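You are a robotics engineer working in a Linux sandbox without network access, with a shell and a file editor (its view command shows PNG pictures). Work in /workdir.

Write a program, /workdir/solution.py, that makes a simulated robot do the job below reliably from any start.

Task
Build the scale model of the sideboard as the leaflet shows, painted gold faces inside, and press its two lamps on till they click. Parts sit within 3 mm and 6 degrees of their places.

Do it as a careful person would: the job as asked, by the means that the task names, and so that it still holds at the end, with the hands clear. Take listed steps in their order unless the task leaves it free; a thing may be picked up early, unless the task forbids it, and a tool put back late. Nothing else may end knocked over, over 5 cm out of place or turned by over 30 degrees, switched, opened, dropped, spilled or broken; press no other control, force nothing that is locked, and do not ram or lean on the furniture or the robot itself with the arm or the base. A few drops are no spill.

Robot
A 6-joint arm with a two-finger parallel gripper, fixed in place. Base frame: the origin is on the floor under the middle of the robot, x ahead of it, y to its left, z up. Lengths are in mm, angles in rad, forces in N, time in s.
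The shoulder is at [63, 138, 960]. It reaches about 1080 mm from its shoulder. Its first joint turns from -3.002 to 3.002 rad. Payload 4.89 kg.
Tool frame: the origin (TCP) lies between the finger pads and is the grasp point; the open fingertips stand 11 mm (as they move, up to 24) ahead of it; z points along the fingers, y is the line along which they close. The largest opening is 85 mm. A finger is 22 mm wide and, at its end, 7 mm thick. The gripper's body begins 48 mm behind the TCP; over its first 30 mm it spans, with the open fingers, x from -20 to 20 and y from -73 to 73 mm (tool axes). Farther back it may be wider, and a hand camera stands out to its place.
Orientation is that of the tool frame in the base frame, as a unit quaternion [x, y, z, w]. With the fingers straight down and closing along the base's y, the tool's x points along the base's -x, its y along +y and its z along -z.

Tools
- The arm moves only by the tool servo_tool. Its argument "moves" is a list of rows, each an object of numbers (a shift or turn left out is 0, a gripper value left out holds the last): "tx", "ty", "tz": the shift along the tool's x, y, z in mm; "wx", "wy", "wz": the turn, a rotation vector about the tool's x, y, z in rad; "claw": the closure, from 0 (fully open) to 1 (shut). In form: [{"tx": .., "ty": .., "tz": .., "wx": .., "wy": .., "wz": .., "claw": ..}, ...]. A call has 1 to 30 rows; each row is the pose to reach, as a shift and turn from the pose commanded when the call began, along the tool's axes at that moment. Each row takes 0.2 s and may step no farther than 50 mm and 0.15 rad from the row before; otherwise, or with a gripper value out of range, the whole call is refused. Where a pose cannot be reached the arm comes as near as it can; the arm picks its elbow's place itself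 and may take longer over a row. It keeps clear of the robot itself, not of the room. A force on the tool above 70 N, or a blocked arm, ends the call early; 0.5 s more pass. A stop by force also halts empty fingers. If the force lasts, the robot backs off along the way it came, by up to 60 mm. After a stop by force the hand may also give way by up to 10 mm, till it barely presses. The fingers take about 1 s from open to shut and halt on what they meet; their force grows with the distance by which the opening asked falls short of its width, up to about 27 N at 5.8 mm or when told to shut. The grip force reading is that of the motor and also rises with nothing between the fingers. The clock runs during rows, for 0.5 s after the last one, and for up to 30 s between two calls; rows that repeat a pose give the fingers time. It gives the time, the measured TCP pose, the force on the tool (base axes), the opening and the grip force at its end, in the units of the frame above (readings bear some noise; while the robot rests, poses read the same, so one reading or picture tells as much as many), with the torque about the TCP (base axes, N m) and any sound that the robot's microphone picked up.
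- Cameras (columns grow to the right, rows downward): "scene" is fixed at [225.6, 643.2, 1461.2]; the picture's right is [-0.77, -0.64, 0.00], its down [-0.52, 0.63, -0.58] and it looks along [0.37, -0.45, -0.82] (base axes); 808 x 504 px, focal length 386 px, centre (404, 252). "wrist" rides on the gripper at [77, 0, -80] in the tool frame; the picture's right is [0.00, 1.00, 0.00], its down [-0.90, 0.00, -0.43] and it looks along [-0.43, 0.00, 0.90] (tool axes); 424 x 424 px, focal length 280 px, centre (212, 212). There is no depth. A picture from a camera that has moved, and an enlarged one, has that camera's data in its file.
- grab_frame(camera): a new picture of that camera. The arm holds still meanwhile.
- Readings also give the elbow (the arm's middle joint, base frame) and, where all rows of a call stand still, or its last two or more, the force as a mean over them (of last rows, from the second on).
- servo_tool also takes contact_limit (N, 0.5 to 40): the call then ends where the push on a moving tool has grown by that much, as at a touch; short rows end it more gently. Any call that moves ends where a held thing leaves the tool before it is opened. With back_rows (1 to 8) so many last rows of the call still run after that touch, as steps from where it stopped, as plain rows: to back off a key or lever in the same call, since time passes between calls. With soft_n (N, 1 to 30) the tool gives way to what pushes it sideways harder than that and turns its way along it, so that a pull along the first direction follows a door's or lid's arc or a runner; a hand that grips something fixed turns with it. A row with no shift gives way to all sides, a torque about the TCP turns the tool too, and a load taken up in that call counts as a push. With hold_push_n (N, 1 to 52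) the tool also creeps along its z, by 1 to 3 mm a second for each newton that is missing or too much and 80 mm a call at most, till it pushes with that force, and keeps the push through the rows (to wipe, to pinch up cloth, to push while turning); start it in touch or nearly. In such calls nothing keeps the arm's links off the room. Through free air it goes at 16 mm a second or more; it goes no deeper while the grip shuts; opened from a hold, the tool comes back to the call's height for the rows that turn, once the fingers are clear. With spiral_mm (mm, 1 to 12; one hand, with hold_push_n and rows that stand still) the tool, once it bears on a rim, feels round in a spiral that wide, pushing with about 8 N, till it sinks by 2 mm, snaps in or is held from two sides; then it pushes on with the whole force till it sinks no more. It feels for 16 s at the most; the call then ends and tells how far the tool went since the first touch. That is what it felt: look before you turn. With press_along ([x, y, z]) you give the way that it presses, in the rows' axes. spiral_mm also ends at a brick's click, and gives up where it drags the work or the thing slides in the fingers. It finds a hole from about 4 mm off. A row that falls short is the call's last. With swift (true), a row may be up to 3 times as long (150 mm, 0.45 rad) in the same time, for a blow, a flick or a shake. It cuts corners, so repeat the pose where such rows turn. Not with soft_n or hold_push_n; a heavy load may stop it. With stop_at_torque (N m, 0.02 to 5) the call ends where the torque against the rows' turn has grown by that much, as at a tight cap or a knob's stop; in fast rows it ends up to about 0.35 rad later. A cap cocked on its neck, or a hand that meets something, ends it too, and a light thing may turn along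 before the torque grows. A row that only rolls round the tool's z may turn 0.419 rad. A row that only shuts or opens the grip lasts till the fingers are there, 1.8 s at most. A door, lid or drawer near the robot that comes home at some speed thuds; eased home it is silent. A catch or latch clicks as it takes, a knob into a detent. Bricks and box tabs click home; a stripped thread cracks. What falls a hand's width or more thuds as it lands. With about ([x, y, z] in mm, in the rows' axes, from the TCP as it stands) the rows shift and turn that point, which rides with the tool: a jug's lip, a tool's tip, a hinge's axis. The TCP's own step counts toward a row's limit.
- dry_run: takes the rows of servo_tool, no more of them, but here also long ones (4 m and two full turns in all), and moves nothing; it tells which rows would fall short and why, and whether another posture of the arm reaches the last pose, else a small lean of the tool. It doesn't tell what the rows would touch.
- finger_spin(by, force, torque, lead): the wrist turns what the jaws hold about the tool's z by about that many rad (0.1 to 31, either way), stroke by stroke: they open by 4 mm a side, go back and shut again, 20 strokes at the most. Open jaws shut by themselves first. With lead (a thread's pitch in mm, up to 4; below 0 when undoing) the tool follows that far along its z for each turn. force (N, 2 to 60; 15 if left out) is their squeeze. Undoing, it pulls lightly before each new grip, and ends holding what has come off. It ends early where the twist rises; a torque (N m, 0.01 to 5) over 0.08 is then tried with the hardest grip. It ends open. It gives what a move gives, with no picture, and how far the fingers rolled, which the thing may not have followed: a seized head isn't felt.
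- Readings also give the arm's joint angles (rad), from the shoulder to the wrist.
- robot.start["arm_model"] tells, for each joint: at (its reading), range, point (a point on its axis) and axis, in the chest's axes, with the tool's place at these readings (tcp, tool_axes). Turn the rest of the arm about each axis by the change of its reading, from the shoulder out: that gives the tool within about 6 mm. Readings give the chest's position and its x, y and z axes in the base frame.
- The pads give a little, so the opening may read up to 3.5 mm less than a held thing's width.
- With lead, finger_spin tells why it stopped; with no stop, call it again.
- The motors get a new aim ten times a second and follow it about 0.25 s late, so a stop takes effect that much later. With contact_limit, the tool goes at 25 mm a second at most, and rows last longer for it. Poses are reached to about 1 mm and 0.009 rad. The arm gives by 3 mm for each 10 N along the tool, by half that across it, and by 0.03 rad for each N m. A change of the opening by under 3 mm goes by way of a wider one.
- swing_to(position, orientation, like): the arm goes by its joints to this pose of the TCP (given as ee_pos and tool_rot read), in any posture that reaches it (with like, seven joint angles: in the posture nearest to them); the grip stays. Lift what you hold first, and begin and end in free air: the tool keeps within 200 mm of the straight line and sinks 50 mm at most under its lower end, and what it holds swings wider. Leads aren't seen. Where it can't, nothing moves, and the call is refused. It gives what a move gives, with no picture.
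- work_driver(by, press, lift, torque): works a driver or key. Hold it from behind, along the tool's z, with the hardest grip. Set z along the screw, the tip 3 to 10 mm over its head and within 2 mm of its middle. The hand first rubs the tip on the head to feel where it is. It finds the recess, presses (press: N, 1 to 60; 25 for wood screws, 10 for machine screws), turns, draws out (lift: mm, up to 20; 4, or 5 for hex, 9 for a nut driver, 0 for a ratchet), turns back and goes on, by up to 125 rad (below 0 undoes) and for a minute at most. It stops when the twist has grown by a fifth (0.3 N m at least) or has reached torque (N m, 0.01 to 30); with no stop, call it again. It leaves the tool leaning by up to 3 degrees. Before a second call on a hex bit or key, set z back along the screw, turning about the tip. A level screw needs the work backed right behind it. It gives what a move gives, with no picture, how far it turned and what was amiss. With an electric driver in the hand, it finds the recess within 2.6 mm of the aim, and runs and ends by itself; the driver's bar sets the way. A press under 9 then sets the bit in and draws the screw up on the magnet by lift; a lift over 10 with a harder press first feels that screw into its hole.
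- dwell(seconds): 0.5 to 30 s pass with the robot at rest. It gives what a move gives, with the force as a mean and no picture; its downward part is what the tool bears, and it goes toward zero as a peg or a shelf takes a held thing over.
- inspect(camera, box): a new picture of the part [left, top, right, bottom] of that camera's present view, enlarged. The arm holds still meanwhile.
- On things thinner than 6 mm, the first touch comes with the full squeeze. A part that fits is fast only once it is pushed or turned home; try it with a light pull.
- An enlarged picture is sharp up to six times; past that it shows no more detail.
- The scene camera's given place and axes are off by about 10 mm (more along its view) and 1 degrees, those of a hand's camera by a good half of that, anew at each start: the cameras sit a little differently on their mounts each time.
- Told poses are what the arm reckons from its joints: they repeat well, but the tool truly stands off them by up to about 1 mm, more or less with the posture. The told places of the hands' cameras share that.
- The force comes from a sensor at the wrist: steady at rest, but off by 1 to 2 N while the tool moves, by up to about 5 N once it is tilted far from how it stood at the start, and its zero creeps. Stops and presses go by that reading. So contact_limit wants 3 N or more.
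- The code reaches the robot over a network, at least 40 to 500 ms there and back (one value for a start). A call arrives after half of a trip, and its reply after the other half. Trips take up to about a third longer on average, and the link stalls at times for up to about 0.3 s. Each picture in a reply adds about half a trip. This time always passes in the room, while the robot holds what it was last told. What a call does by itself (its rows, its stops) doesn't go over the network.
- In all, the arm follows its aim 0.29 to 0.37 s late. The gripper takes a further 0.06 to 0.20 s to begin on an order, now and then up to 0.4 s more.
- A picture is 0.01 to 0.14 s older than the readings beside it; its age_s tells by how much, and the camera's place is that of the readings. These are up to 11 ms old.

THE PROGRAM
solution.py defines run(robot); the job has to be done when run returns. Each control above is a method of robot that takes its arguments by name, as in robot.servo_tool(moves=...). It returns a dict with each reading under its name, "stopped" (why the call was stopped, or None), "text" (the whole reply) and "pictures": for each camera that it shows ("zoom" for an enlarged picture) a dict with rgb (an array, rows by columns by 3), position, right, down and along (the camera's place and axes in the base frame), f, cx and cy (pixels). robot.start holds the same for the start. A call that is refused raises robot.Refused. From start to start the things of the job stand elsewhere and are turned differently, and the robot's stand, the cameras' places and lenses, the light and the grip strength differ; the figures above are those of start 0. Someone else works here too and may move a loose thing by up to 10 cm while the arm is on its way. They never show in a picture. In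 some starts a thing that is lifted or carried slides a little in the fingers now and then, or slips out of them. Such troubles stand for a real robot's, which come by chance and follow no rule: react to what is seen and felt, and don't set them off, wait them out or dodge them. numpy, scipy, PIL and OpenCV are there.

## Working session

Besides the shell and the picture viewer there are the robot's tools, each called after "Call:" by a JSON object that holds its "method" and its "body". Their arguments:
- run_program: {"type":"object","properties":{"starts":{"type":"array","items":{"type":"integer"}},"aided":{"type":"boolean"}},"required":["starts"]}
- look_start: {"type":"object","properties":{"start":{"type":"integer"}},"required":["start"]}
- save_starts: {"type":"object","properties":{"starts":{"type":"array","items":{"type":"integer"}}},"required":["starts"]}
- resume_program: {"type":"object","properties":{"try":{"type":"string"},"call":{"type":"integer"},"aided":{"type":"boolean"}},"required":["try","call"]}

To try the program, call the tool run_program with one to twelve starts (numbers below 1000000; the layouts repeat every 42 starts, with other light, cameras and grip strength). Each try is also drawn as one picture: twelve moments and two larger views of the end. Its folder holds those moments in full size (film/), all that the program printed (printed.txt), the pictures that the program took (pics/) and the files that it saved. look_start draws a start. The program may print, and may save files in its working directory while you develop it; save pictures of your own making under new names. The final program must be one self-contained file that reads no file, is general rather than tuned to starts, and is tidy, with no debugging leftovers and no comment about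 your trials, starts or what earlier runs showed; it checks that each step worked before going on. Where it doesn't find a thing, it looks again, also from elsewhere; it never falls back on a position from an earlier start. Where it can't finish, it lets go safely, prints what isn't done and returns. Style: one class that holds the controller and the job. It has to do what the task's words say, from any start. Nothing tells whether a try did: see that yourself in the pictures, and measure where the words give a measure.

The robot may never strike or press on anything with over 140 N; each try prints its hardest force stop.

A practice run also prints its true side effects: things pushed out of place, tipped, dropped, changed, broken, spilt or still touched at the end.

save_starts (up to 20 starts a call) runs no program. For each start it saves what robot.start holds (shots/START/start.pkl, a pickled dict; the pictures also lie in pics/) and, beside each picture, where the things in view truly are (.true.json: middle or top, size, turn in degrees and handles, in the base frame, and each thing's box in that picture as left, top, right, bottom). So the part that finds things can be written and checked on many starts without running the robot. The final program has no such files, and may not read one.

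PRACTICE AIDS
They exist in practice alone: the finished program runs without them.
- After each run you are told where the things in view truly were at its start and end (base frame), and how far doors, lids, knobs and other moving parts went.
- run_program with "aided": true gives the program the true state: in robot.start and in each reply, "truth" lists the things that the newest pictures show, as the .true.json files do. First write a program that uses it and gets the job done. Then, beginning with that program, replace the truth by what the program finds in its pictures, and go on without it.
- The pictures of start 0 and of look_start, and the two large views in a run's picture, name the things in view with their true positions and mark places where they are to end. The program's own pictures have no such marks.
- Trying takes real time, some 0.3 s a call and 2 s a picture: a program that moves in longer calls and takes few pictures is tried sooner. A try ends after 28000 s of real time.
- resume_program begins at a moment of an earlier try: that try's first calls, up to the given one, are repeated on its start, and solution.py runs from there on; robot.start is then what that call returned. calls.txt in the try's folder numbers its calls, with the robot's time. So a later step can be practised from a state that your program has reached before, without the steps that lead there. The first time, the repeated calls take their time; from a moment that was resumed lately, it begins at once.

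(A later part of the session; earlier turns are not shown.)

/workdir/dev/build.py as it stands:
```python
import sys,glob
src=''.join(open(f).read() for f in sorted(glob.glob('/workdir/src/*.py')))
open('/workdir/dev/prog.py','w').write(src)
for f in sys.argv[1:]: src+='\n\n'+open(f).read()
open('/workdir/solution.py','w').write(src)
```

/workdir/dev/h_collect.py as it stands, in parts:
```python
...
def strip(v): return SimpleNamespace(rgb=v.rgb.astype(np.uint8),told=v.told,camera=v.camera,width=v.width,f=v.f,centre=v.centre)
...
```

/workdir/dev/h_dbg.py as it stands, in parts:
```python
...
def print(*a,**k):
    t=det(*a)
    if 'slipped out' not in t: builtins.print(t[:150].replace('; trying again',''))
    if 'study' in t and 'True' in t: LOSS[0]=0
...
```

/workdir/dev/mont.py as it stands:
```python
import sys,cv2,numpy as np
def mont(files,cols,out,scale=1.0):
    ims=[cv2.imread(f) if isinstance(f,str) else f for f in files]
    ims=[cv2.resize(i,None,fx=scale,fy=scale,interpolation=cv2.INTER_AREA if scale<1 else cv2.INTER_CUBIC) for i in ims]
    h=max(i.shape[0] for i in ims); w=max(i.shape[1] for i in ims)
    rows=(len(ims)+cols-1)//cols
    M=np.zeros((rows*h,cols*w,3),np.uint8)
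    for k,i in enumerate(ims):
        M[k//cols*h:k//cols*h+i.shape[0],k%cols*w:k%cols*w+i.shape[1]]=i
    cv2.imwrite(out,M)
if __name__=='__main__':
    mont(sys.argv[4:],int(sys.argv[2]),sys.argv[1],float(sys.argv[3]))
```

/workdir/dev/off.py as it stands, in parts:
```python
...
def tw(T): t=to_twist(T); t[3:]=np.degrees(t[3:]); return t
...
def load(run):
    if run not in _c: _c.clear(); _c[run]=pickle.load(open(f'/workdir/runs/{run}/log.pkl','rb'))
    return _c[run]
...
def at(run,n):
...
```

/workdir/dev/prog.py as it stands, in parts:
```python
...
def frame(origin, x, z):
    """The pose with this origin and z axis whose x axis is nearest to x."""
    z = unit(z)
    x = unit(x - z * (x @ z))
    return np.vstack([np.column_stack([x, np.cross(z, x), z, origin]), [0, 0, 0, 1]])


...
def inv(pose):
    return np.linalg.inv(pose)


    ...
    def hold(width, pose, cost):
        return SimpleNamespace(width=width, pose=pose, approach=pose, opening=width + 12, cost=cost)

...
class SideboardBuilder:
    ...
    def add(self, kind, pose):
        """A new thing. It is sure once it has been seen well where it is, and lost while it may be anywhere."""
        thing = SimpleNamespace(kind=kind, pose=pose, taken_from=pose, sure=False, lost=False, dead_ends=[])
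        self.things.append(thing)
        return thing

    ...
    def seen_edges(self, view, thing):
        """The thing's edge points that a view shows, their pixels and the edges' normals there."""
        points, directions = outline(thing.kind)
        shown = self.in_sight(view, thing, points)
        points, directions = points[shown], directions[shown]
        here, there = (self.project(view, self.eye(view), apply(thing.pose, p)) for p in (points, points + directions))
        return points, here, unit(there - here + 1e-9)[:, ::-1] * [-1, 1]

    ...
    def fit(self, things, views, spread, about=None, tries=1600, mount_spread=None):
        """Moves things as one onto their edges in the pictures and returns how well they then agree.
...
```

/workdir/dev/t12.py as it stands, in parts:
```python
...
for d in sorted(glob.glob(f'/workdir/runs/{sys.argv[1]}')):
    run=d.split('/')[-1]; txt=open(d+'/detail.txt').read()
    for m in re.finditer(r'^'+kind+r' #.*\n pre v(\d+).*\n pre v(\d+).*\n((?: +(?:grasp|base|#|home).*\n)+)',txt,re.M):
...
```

View /tmp/m.png

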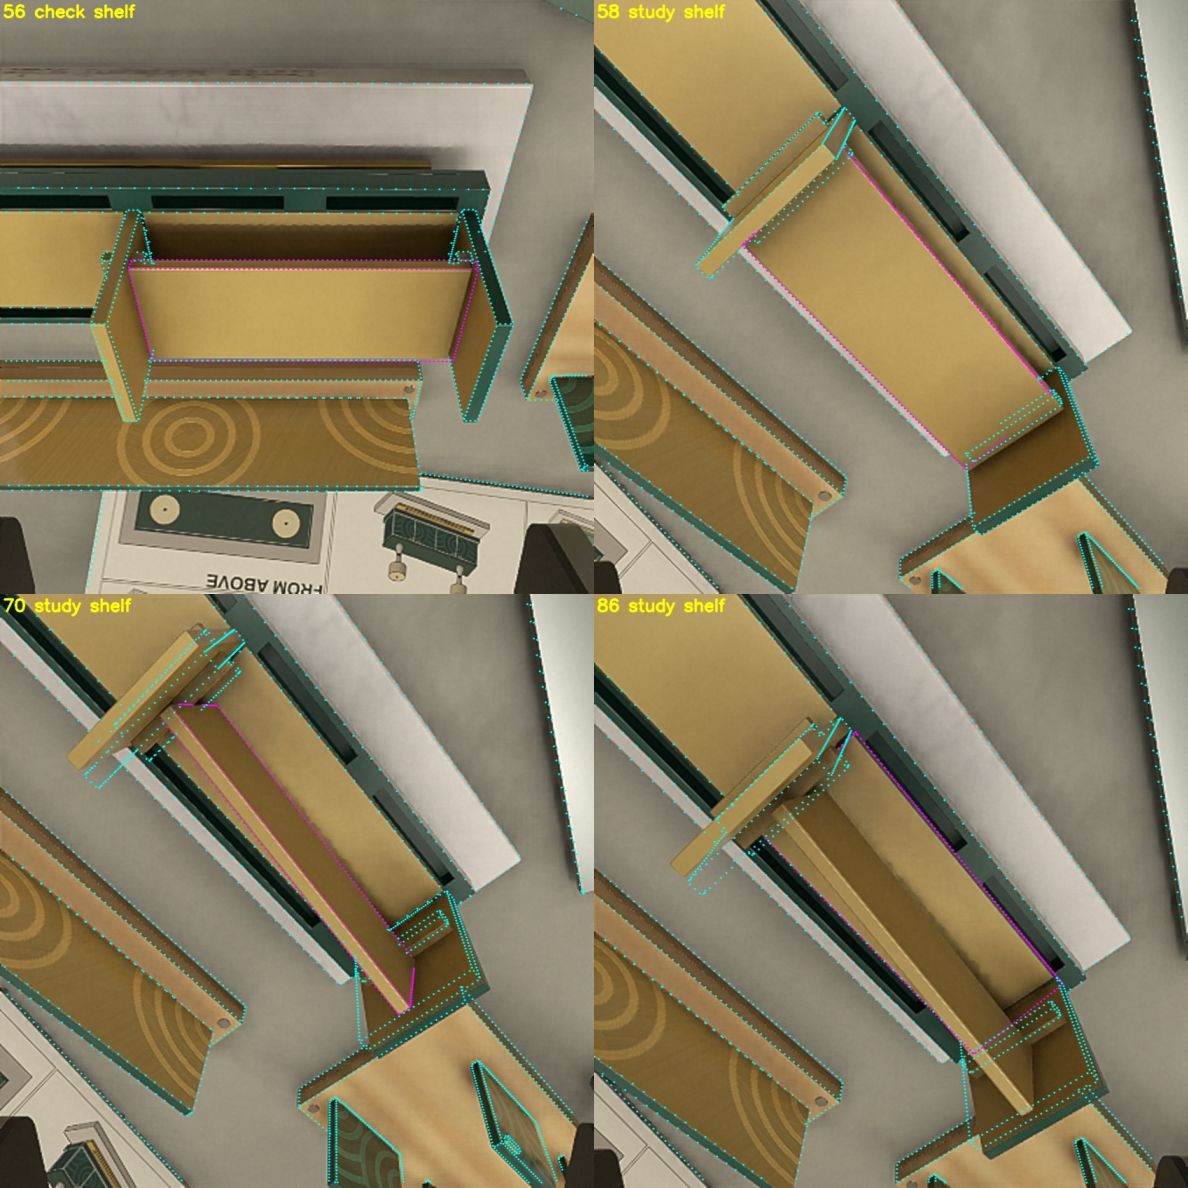

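```bash
cd /workdir; ls runs | tr '\n' ' '; echo; grep -H "LOST" runs/02[0-5]*/detail.txt | sed 's/runs\///; s/\/detail.txt//' | cut -c1-100; cat dev/off.py | head -40
```

```text
002_start1 003_start0 004_start0 005_start0 006_start0 007_start0 008_start0 009_start0 010_start0 011_start6 012_start0 012_start12 012_start13 012_start16 012_start18 012_start19 012_start2 012_start4 012_start5 012_start9 013_start6 014_start6 015_start6 016_start6 017_start6 018_start6 019_start0 019_start1 019_start2 019_start6 020_start0 020_start1 020_start2 020_start3 020_start4 020_start5 021_start10 021_start7 021_start8 021_start9 022_start7 022_start8 022_start9 023_start7 024_start10 024_start11 024_start12 024_start13 024_start14 024_start15 024_start16 024_start7 025_start14 025_start15 025_start17 025_start18 025_start19 025_start55 
020_start1: LOST #74 at [-78.1 80.3 100.5] call began [0.1 -0.7 35.]
020_start2: LOST #154 at [-160.4 216.4 152.3] call began [-0.4 0.5 35.]
020_start3: LOST #165 at [-114.4 172.3 150.6] call began [0.4 0.3 35.]
020_start3: LOST #189 at [ 1.3 23.4 157.] call began [1.1 -0.1 34.7]
022_start7: LOST #208 divider w49.0 at [125. 95. 113.]
022_start8: LOST #74 divider w49.0 at [317. 41. 127.]
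022_start8: LOST #206 shelf w45 at [144. -2. 165.]
022_start8: LOST #317 shelf w45 at [169. -69. 39.]
022_start8: LOST #339 shelf w45 at [170. -74. 117.]
022_start8: LOST #416 left door w5 at [-234. -50. 98.]
022_start8: LOST #520 left door w5 at [32. -36. 69.]
022_start9: LOST #77 end panel w5 at [166. 89. 116.]
022_start9: LOST #142 end panel w5 at [316. 81. 115.]
022_start9: LOST #241 shelf w45 at [245. -13. 166.]
022_start9: LOST #334 shelf w45 at [281. -81. 160.]
022_start9: LOST #410 left door w5 at [-96. -36. 98.]
022_start9: LOST #514 left door w5 at [33. -33. 97.]
022_start9: LOST #666 lamp w44.0 at [-265. -58. 165.]
024_start10: LOST #239 shelf w45 at [56. 55. 141.]
024_start10: LOST #266 shelf w45 at [62. -0. 153.]
025_start17: LOST #93 end panel w5 at [185. 89. 113.]
025_start17: LOST #162 end panel w49.0 at [177. -50. 40.]
025_start17: LOST #186 end panel w49.0 at [-65. -129. 85.]
025_start19: LOST #185 shelf w45 at [-62. -1. 77.]
import sys,pickle,numpy as np,cv2
sys.path.insert(0,'/workdir/dev')
from prog import *
np.set_printoptions(precision=1,suppress=True,linewidth=170)
def tw(T): t=to_twist(T); t[3:]=np.degrees(t[3:]); return t
_c={}
def load(run):
    if run not in _c: _c.clear(); _c[run]=pickle.load(open(f'/workdir/runs/{run}/log.pkl','rb'))
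    return _c[run]
def view(run,n):
    l=[l for l in load(run)['log'] if l['n']==n][0]; v=SimpleNamespace(**vars(l['view'])); v.rgb=v.rgb.astype(np.float32); v.novelty=1.0; return v
def at(run,n):
    d=load(run); l=[l for l in d['log'] if l['n']==n][0]; st=l['state']
    b=SideboardBuilder(SimpleNamespace(start=d['start'])); b.things=[]
    for k,p,s in st['things']: b.add(k,p).sure=s
    b.bench=b.things[0]; b.base=b.things[1] if len(b.things)>1 else None; b.mount_error=st['mount']; b.white=st['white']; b.tool=st['tool']; b.grasp=st['grasp']; b.hold=st.get('hold'); b.width=l['view'].width
    b.held=b.things[st['held'][0]] if st['held'] else None; b.built=[b.things[i] for i in st['built']]; b.slots=[(b.of_kind(k)[0],s) for k,s in st['slots']]; b.bare_spots=st['bare']
    for t,q in zip(b.things,st.get('lost',[])): t.lost=q
    for q,(i,dn) in zip(b.steps,st.get('steps',[])): q.part=b.things[i[0]] if i else None; q.done=dn
    if st.get('hold_i'): b.hold=holds(b.held.kind)[st['hold_i'][0]]
    b.truth=l.get('truth')
    return b,view(run,n)
def ov(b,view,things,label='',S=2):
    im=cv2.resize(np.clip(view.rgb[...,::-1],0,255).astype(np.uint8),None,fx=S,fy=S,interpolation=cv2.INTER_CUBIC)
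    for t in things:
        if t.kind=='bench': continue
        _,px,_=b.seen_edges(view,t)
        for x,y in (px+0.5)*S-0.5: cv2.circle(im,(int(x*16),int(y*16)),14,(255,0,255) if t is things[0] else (255,255,0),-1,cv2.LINE_AA,4)
    cv2.putText(im,label,(4,24),cv2.FONT_HERSHEY_SIMPLEX,0.8,(0,255,255),2,cv2.LINE_AA); return im
```

```bash
cd /workdir; cat > dev/t13.py <<'E'
# untouched things whose true place changed between two pictures
import pickle,glob,sys,numpy as np
for d in sorted(glob.glob(sys.argv[1])):
    try: L=pickle.load(open(d+'/log.pkl','rb'))['log']
    except Exception as e: continue
    last={};out=[]
    for e in L:
        tool=e['state']['tool'][:3,3]
        seen={}
        for t in e['truth']: seen.setdefault(t['name'],[]).append(t)
        for n,ts in seen.items():
            if len(ts)>1: continue
            t=ts[0];c=np.array(t['centre'])
            if n in last and 12<np.linalg.norm(c-last[n][0])<130 and abs(c[2]-last[n][0][2])<2 and last[n][2]<3:
                out.append(f"v{last[n][1]}-{e['n']} {n[:22]} {np.linalg.norm(c-last[n][0]):.0f}mm tool {np.linalg.norm(tool-c):.0f}")
            moved=(last[n][2] if n in last else 0)+(n in last and np.linalg.norm(c-last[n][0])>3)
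            last[n]=(c,e['n'],moved*3)
    print(d[5:],'; '.join(out))
E
python3 dev/t13.py 'runs/02[0-5]*' 2>&1 | cut -c1-220
```

```text
/workdir/dev/t13.py:17: RuntimeWarning: overflow encountered in scalar multiply
  last[n]=(c,e['n'],moved*3)
020_start0 
020_start1 
020_start2 
020_start3 
020_start4 
020_start5 
021_start10 
021_start7 
021_start8 
021_start9 
022_start7 
022_start8 
022_start9 
023_start7 
024_start10 
024_start11 
024_start12 
024_start13 
024_start14 
024_start16 
024_start7 
025_start14 v18-19 model divider 43mm tool 108
025_start15 
025_start17 
025_start18 v18-19 model divider 16mm tool 141
025_start19 v126-127 model top 23mm tool 148
025_start55 
```

```bash
cd /workdir; cat > dev/t13.py <<'E'
# first change of each thing's true place, with the hand's distance from it then
import pickle,glob,sys,numpy as np
for d in sorted(glob.glob(sys.argv[1])):
    try: D=pickle.load(open(d+'/log.pkl','rb')); L=D['log']
    except Exception as e: continue
    tr=D['start'].get('truth'); 
    if not tr: continue
    tr=tr.get('things',[]) if isinstance(tr,dict) else tr
    start={}
    for t in tr: start.setdefault(t['name'],[]).append(np.array(t['centre']))
    done=set();out=[];seen={}
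    for e in L:
        tool=e['state']['tool'][:3,3]
        for t in e['truth']:
            n=t['name'];c=np.array(t['centre'])
            if n not in start: continue
            k=np.argmin([np.linalg.norm(c-s) for s in start[n]]); dd=c-start[n][k]
            if np.linalg.norm(dd)<3: seen[n,k]=e['n']
            elif (n,k) not in done and abs(dd[2])<2 and np.linalg.norm(dd)<130:
                done.add((n,k)); out.append(f"v{seen.get((n,k))}-{e['n']} {n[:22]} {np.linalg.norm(dd):.0f}mm tool {np.linalg.norm(tool-c):.0f}")
    print(d[5:],'; '.join(out))
E
python3 dev/t13.py 'runs/02[0-5]*' 2>&1 | cut -c1-220 | grep mm; grep -n "top" runs/025_start14/detail.txt | head -20 | cut -c1-150
```

```text
020_start3 v49-66 model shelf 48mm tool 293; v87-88 model base 4mm tool 112
022_start7 v18-19 model divider 11mm tool 108
022_start8 v21-24 model divider 95mm tool 106; v28-29 model shelf 10mm tool 218
022_start9 v51-62 model end panel 5mm tool 104; v231-232 model lamp 3mm tool 175
023_start7 v20-21 model divider 6mm tool 107
025_start14 v18-19 model divider 43mm tool 108
025_start15 v21-25 model divider 106mm tool 102
025_start17 v21-24 model divider 92mm tool 104
025_start18 v18-19 model divider 16mm tool 141
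025_start19 v118-119 model base 11mm tool 200; v126-127 model top 23mm tool 148
15: id top [0.16, 0.1, 0.04, 0.02]
30: top [ 58.1 -142.7 9. -7.3 0.1] False
167: id top [0.29, 0.29, 0.24, 0.24]
168: id top [0.35, 0.35, 0.32, 0.31]
169: study v113 top False 0.35 [ 37.6 -141.7 12. -6.8 2.9] true-est [-37.7 1.4 -2.1] tilt 0/3
170: id top [0.6, 0.58, 0.58, 0.58]
171: id top [0.58, 0.58, 0.58, 0.58]
172: rummage v117 top True 0.58 [ -0.2 -135.5 8.6 173. 0.1] true-est [-0.6 0.3 1.9] tilt 0/0
173: id top [0.68, 0.68, 0.68, 0.68]
174: id top [0.68, 0.68, 0.67, 0.67]
175: study v119 top True 0.68 [ -0.3 -135.2 9. 172.9 0.7] true-est [-0.7 0.5 1.5] tilt 0/1
176:top #335 (60, ([-32. , 0. , 14.1]), (-1.0), -7.5, 'base')
183: home top #350 True [-0.5 0.3 -0.2 -0. 0.1 -0.2]
185: seated top v126 True [0.7, 0.57] [0.9 1.1 0.4] true-est [0.1 -0.3 1.5] tilt 0/0 t 702.0
```

```bash
cd /workdir; python3 dev/build.py; cat > dev/t14.py <<'E'
# follow_base views: points shown, near/far scores and moves
import sys,glob,re
sys.path.insert(0,'dev')
from off import *
rows=[]
for d in sorted(glob.glob(sys.argv[1])):
    run=d[5:]
    try: load(run)
    except Exception: continue
    txt=open(d+'/detail.txt').read()
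    for m in re.finditer(r' base v(\d+) .*\n(.*)',txt):
        n=int(m.group(1)); b,v=at(run,n); p=b.base.pose
        shown=len(b.seen_edges(v,b.base)[0])
        s1=b.fit([b.base],[v],(0.6,0.6,0.05,0.01,0.01,0.3),tries=0); m1=tw(inv(p)@b.base.pose); b.base.pose=p
        s2=b.fit([b.base],[v],(5,5,0.05,0.01,0.01,1.5),tries=3200); m2=tw(inv(p)@b.base.pose); b.base.pose=p
        rows.append((run,n,m.group(2)[:22],shown,s1,s2,np.linalg.norm(m1[:2]),np.linalg.norm(m2[:2])))
import collections
g=collections.defaultdict(list)
for r in rows: g[r[2].split(' v')[0].strip()[:18] if 'seated' in r[2] else 'aim'].append(r)
for k,rs in g.items(): print(k,len(rs),'shown',np.percentile([r[3] for r in rs],[0,50,100]),'near score',np.percentile([r[4] for r in rs],[0,10,50])*100,'move',np.percentile([r[6] for r in rs],[50,90,100]))
for r in rows:
    if r[5]>r[4]+0.06 and r[7]>1.2 or r[4]<0.5: print(*r[:4],*np.round(r[4:],2))
E
python3 dev/t14.py 'runs/02[45]*' | cut -c1-150 | head -60
```

```text
aim 163 shown [  0. 107. 263.] near score [ 0.  17.  77.8] move [0.2 0.5 1.2]
seated divider 12 shown [181.  184.5 187. ] near score [84.  87.  88.8] move [0.2 0.4 0.7]
seated end panel 23 shown [ 75.  78. 180.] near score [80.3 81.4 84.9] move [0.4 0.8 1. ]
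seated shelf 22 shown [129. 137. 149.] near score [60.7 69.4 75.9] move [0.4 0.7 0.7]
seated back panel 10 shown [189. 191. 196.] near score [69.9 70.1 72. ] move [0.1 0.4 0.4]
seated left door 20 shown [88. 90. 94.] near score [59.5 68.2 73.9] move [0.3 0.5 0.6]
seated right door 20 shown [64. 70. 78.] near score [48.4 58.  66.3] move [0.2 0.4 0.6]
seated top 13 shown [133. 133. 133.] near score [70.2 70.8 79.5] move [0.2 0.3 0.4]
seated lamp 19 shown [17. 18. 19.] near score [46.  47.6 51.6] move [0.1 0.4 0.4]
024_start10 165  grasp v166 #446 0.51  0 0.0 0.0 0.0 0.0
024_start10 174  grasp v175 #476 0.48  0 0.0 0.0 0.0 0.0
024_start10 187  grasp v188 #515 0.50  0 0.0 0.0 0.0 0.0
024_start10 202  grasp v203 #558 0.56  0 0.0 0.0 0.0 0.0
024_start10 224  seated lamp v224 True 19 0.46 0.5 0.42 3.92
024_start11 113  grasp v114 #312 0.56  21 0.0 0.56 0.0 2.64
024_start12 110  grasp v111 #304 0.49  21 0.07 0.61 0.09 2.08
024_start12 119  seated lamp v119 True 18 0.48 0.51 0.12 3.51
024_start13 57  seated shelf v57 True 143 0.65 0.79 0.67 1.79
024_start13 118  grasp v119 #327 0.56  0 0.0 0.0 0.0 0.0
024_start13 129  grasp v130 #361 0.48  0 0.0 0.0 0.0 0.0
024_start13 151  grasp v152 #424 0.45  0 0.0 0.0 0.0 0.0
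024_start13 161  grasp v162 #451 0.43  0 0.0 0.0 0.0 0.0
024_start16 60  seated shelf v60 True 149 0.61 0.74 0.47 1.88
024_start16 125  grasp v126 #345 0.56  0 0.0 0.0 0.0 0.0
024_start7 126  grasp v127 #344 0.54  0 0.0 0.0 0.0 0.0
024_start7 155  seated lamp v155 True 18 0.47 0.51 0.29 2.1
025_start14 124  grasp v125 #349 0.76  0 0.0 0.0 0.0 0.0
025_start15 124  seated lamp v124 Fals 18 0.53 0.67 0.09 6.52
025_start15 131  grasp v132 #369 0.75  109 0.23 0.51 0.06 5.76
025_start15 147  grasp v148 #413 0.76  107 0.21 0.49 0.06 6.12
025_start15 166  base v168 0.52 [0. 0. 99 0.3 0.33 0.19 5.39
025_start15 171  grasp v172 #473 0.73  100 0.46 0.48 0.56 0.85
025_start15 188  grasp v189 #520 0.77  99 0.49 0.49 0.51 0.75
025_start15 207  base v209 0.53 [0. 0. 81 0.32 0.32 0.43 1.74
025_start15 212  base v214 0.54 [0. 0. 83 0.32 0.34 0.48 0.79
025_start15 232  grasp v233 #633 0.74  61 0.16 0.21 0.27 0.84
025_start15 249  grasp v250 #681 0.79  28 0.01 0.01 0.0 0.0
025_start18 116  grasp v117 #337 0.65  21 0.0 0.54 0.15 1.83
025_start18 135  seated lamp v135 True 18 0.48 0.49 0.14 0.93
025_start19 63  grasp v64 #180 0.52 [ 10 0.25 0.29 0.04 0.26
025_start55 101  seated right door v10 66 0.48 0.55 0.41 0.65
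025_start55 118  grasp v119 #332 0.67  0 0.0 0.0 0.0 0.0
```

```bash
cd /workdir; python3 dev/mont.py /tmp/m.png 3 0.5 runs/025_start14/v113* runs/025_start14/v119* $(ls runs/025_start18/v*pretop* | head -1) $(ls runs/025_start55/v*pretop* | head -1) $(ls runs/024_start16/v*pretop* | head -1) $(ls runs/024_start12/v*pretop* | head -1); grep -h "id top\|^ top" runs/02[45]*/detail.txt | cut -c1-60 | tr '\n' ';'
```

```text
 id top [0.37, 0.36, 0.24, 0.24]; top [ 36.3 -145. 8.3 10. 0.2] False; id top [0.59, 0.59, 0.59, 0.59]; id top [0.4, 0.4, 0.39, 0.38]; id top [0.4, 0.4, 0.4, 0.4]; id top [0.43, 0.43, 0.43, 0.43]; id top [0.36, 0.34, 0.24, 0.24]; top [-52.5 -132.7 8.3 15. 0.6] False; id top [0.58, 0.58, 0.58, 0.58]; id top [0.38, 0.38, 0.25, 0.24]; top [-29.8 -141.7 9.3 -16.9 0.1] False; id top [0.61, 0.61, 0.61, 0.61]; id top [0.42, 0.42, 0.28, 0.28]; top [ 28.8 -143.8 9.3 9.6 0.1] False; id top [0.58, 0.58, 0.58, 0.58]; id top [0.4, 0.38, 0.38, 0.38]; id top [0.39, 0.38, 0.31, 0.31]; id top [0.27, 0.16, 0.15, 0.12]; top [ 5.7 -135.9 8.9 -7.5 0.2] False; id top [0.43, 0.43, 0.28, 0.28]; top [ 31.4 -121. 8.4 -5.6 0.2] False; id top [0.56, 0.56, 0.56, 0.56]; id top [0.46, 0.46, 0.31, 0.31]; top [ 37.5 -133.7 8.2 -10.2 0.2] False; id top [0.61, 0.61, 0.61, 0.61]; id top [0.16, 0.1, 0.04, 0.02]; top [ 58.1 -142.7 9. -7.3 0.1] False; id top [0.29, 0.29, 0.24, 0.24]; id top [0.35, 0.35, 0.32, 0.31]; id top [0.6, 0.58, 0.58, 0.58]; id top [0.58, 0.58, 0.58, 0.58]; id top [0.68, 0.68, 0.68, 0.68]; id top [0.68, 0.68, 0.67, 0.67]; id top [0.42, 0.42, 0.28, 0.24]; top [-107.5 -111.4 8.4 -3.4 0.1] False; id top [0.66, 0.66, 0.66, 0.66]; id top [0.68, 0.67, 0.66, 0.66]; id top [0.49, 0.49, 0.3, 0.3]; top [-12.9 -112.8 8.9 4.7 0.1] False; id top [0.44, 0.44, 0.28, 0.28]; top [ 37.4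 -130.1 9.3 12.7 0.3] False; id top [0.71, 0.71, 0.71, 0.71]; id top [0.71, 0.71, 0.71, 0.71]; id top [0.31, 0.31, 0.18, 0.18]; top [-72.6 -139.2 9.4 -19. 0.2] False; id top [0.43, 0.43, 0.25, 0.25]; top [ 29.2 -144. 9.4 9.8 0.1] False; id top [0.67, 0.67, 0.67, 0.67]; id top [0.68, 0.67, 0.67, 0.67];
```

View /tmp/m.png

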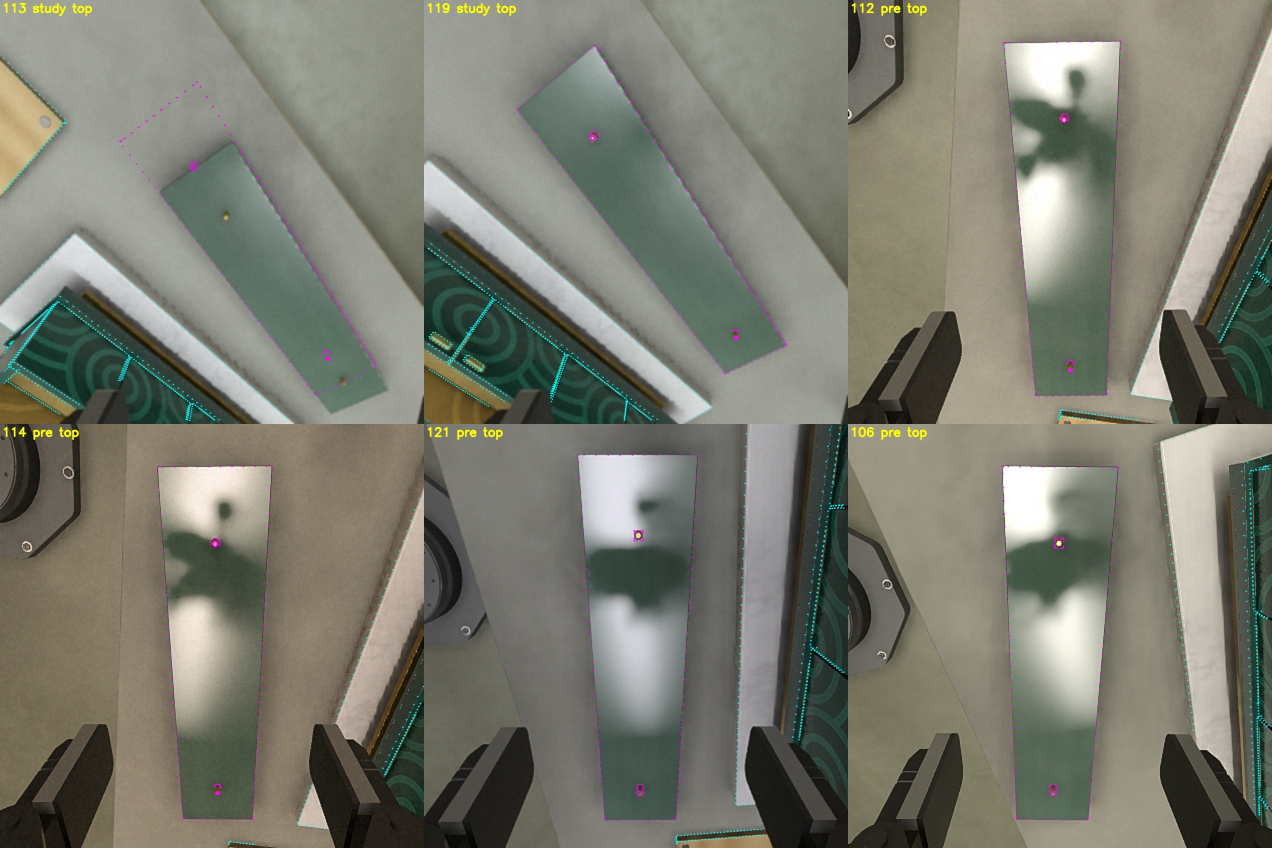

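```bash
cd /workdir; cat > dev/t15.py <<'E'
# pinch-held panels: slide-only fit against a wide slide+tilt fit
import sys,glob,re
sys.path.insert(0,'dev')
from off import *
out=[]
for d in sorted(glob.glob(sys.argv[1])):
    run=d[5:]
    try: load(run)
    except Exception: continue
    txt=open(d+'/detail.txt').read()
    for m in re.finditer(r' grasp v(\d+) .*true-est \[(.*)\] tilt (\d+)',txt):
        n=int(m.group(1)); b,v=at(run,n)
        if not b.held or b.hold.width>10: continue
        part=b.held; p=part.pose=b.tool@b.grasp
        level=np.cross(b.tool[:3,1],Z); about=frame(b.tool[:3,3],level,np.cross(level,b.tool[:3,1])); res=[]
        for sp,tr in (((0.05,0.3,1.5,0.05,0.05,0.05),0),((0.05,0.3,24,0.05,0.05,0.05),3200),((6,0.3,24,0.05,22,0.05),6400)):
            part.pose=p; s=b.fit([part],[v],sp,about,tr); res.append((s,tw(inv(about)@part.pose@inv(p)@about)[[0,2,4]]))
        out.append(res[2][0]-max(res[0][0],res[1][0]))
        if out[-1]>0.05 or res[1][0]>res[0][0]+0.05 or abs(float(m.group(2).split()[2]))>3.5: print(run,n,part.kind,*[f'{s:.2f} {t}' for s,t in res],'|',m.group(2),m.group(3))
print(len(out),np.percentile(out,[50,90,97])*100)
E
python3 dev/t15.py 'runs/025*' | sed 's/  */ /g' | cut -c1-170 | head -50
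```

```text
025_start14 93 left door 0.55 [ 0. -0. 0.] 0.55 [ 0. -0. 0.] 0.63 [-0. -0.2 2.9] | -0.3 -0.8 0.4 0
025_start15 69 back panel 0.45 [-0. 0. 0.] 0.46 [0. 3.1 0. ] 0.51 [ 0.9 -4.6 5.6] | -0.4 0. 0.7 0
025_start17 83 end panel 0.47 [-0. -0.4 0. ] 0.49 [-0. -2.6 0. ] 0.48 [-1.8 7.6 1.8] | -3.1 -0.9 -21.5 15
025_start17 85 end panel 0.50 [ 0. 0.2 -0. ] 0.52 [-0. 4.6 0. ] 0.50 [-2. 6.7 0.9] | -3.9 -0.6 -21.9 14
025_start17 87 end panel 0.50 [-0. 0.2 0. ] 0.50 [-0. 5.1 -0. ] 0.49 [-2. 7.6 1.4] | -3.4 -0.5 -22. 14
025_start17 88 end panel 0.44 [0. 0. 0.] 0.48 [-0. -2.4 0. ] 0.48 [-2.2 6.2 0.7] | -4.2 -0.2 -21.5 14
025_start17 90 end panel 0.47 [-0. -0.3 0. ] 0.49 [ 0. 4.2 -0. ] 0.45 [-1.7 7.1 1.3] | -4.1 -0.4 -21.4 14
025_start17 91 end panel 0.45 [0. 0.1 0. ] 0.47 [-0. 4.2 0. ] 0.49 [ 1.3 -0.1 2.2] | -4.1 -0.5 -21.5 14
025_start17 93 end panel 0.51 [-0. -0.2 -0. ] 0.51 [0. 3.9 0. ] 0.52 [-0.4 5. 1.9] | -4.3 -0.1 -21.5 14
025_start17 94 end panel 0.46 [-0. -0. -0.] 0.48 [0. 4.4 0. ] 0.50 [1.3 0.1 2.1] | -4.4 -0.6 -21.7 13
025_start17 96 end panel 0.47 [0. 0.2 0. ] 0.48 [-0. 4.1 0. ] 0.48 [-0.8 5.4 1.6] | -4.8 -0.8 -21.1 13
025_start17 97 end panel 0.46 [ 0. 0.4 -0. ] 0.47 [-0. -1.8 0. ] 0.48 [-2.2 6.7 0.7] | -4.4 -0.7 -22.4 13
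025_start17 99 end panel 0.48 [-0. 0.2 -0. ] 0.49 [0. 4.2 0. ] 0.49 [-0.9 5.3 1.5] | -4.4 0. -22.2 13
025_start17 100 end panel 0.48 [-0. 0. 0.] 0.51 [-0. -2. 0.] 0.46 [-2.3 6.5 0.7] | -4.7 -1.1 -22. 13
025_start17 102 end panel 0.48 [-0. -0.2 0. ] 0.49 [-0. 3.1 -0. ] 0.49 [-0.5 4.4 1.9] | -4.8 -1. -21.9 13
025_start18 70 back panel 0.63 [-0. -0.1 0. ] 0.64 [-0. 5.5 -0. ] 0.69 [-2.9 -0.9 0.6] | 0.1 0.9 3.3 0
025_start18 94 right door 0.64 [ 0. -0.2 -0. ] 0.64 [ 0. -0.2 -0. ] 0.72 [ 1.4 -1.5 0.2] | 0.1 -0.6 1.3 0
025_start55 36 end panel 0.61 [ 0. -0. -0.] 0.69 [-0. -2.9 0. ] 0.73 [-0.2 -2.6 0.2] | 0.6 -1.3 1.7 0
025_start55 105 right door 0.55 [ 0. -0.3 0. ] 0.66 [ 0. -7.2 0. ] 0.68 [ 0.4 -7.3 0.4] | -0.4 -0.2 0.9 0
025_start55 108 right door 0.64 [0. 0.6 0. ] 0.63 [0. 0.6 0. ] 0.70 [ 0.4 -0.2 0.5] | 0.3 0.1 0.5 0
025_start55 110 right door 0.62 [ 0. -0.1 0. ] 0.62 [ 0. -0.1 0. ] 0.67 [ 0.3 -0.7 0.5] | -0.7 -0.4 0.6 0
124 [0.2 2.8 5.5]
```

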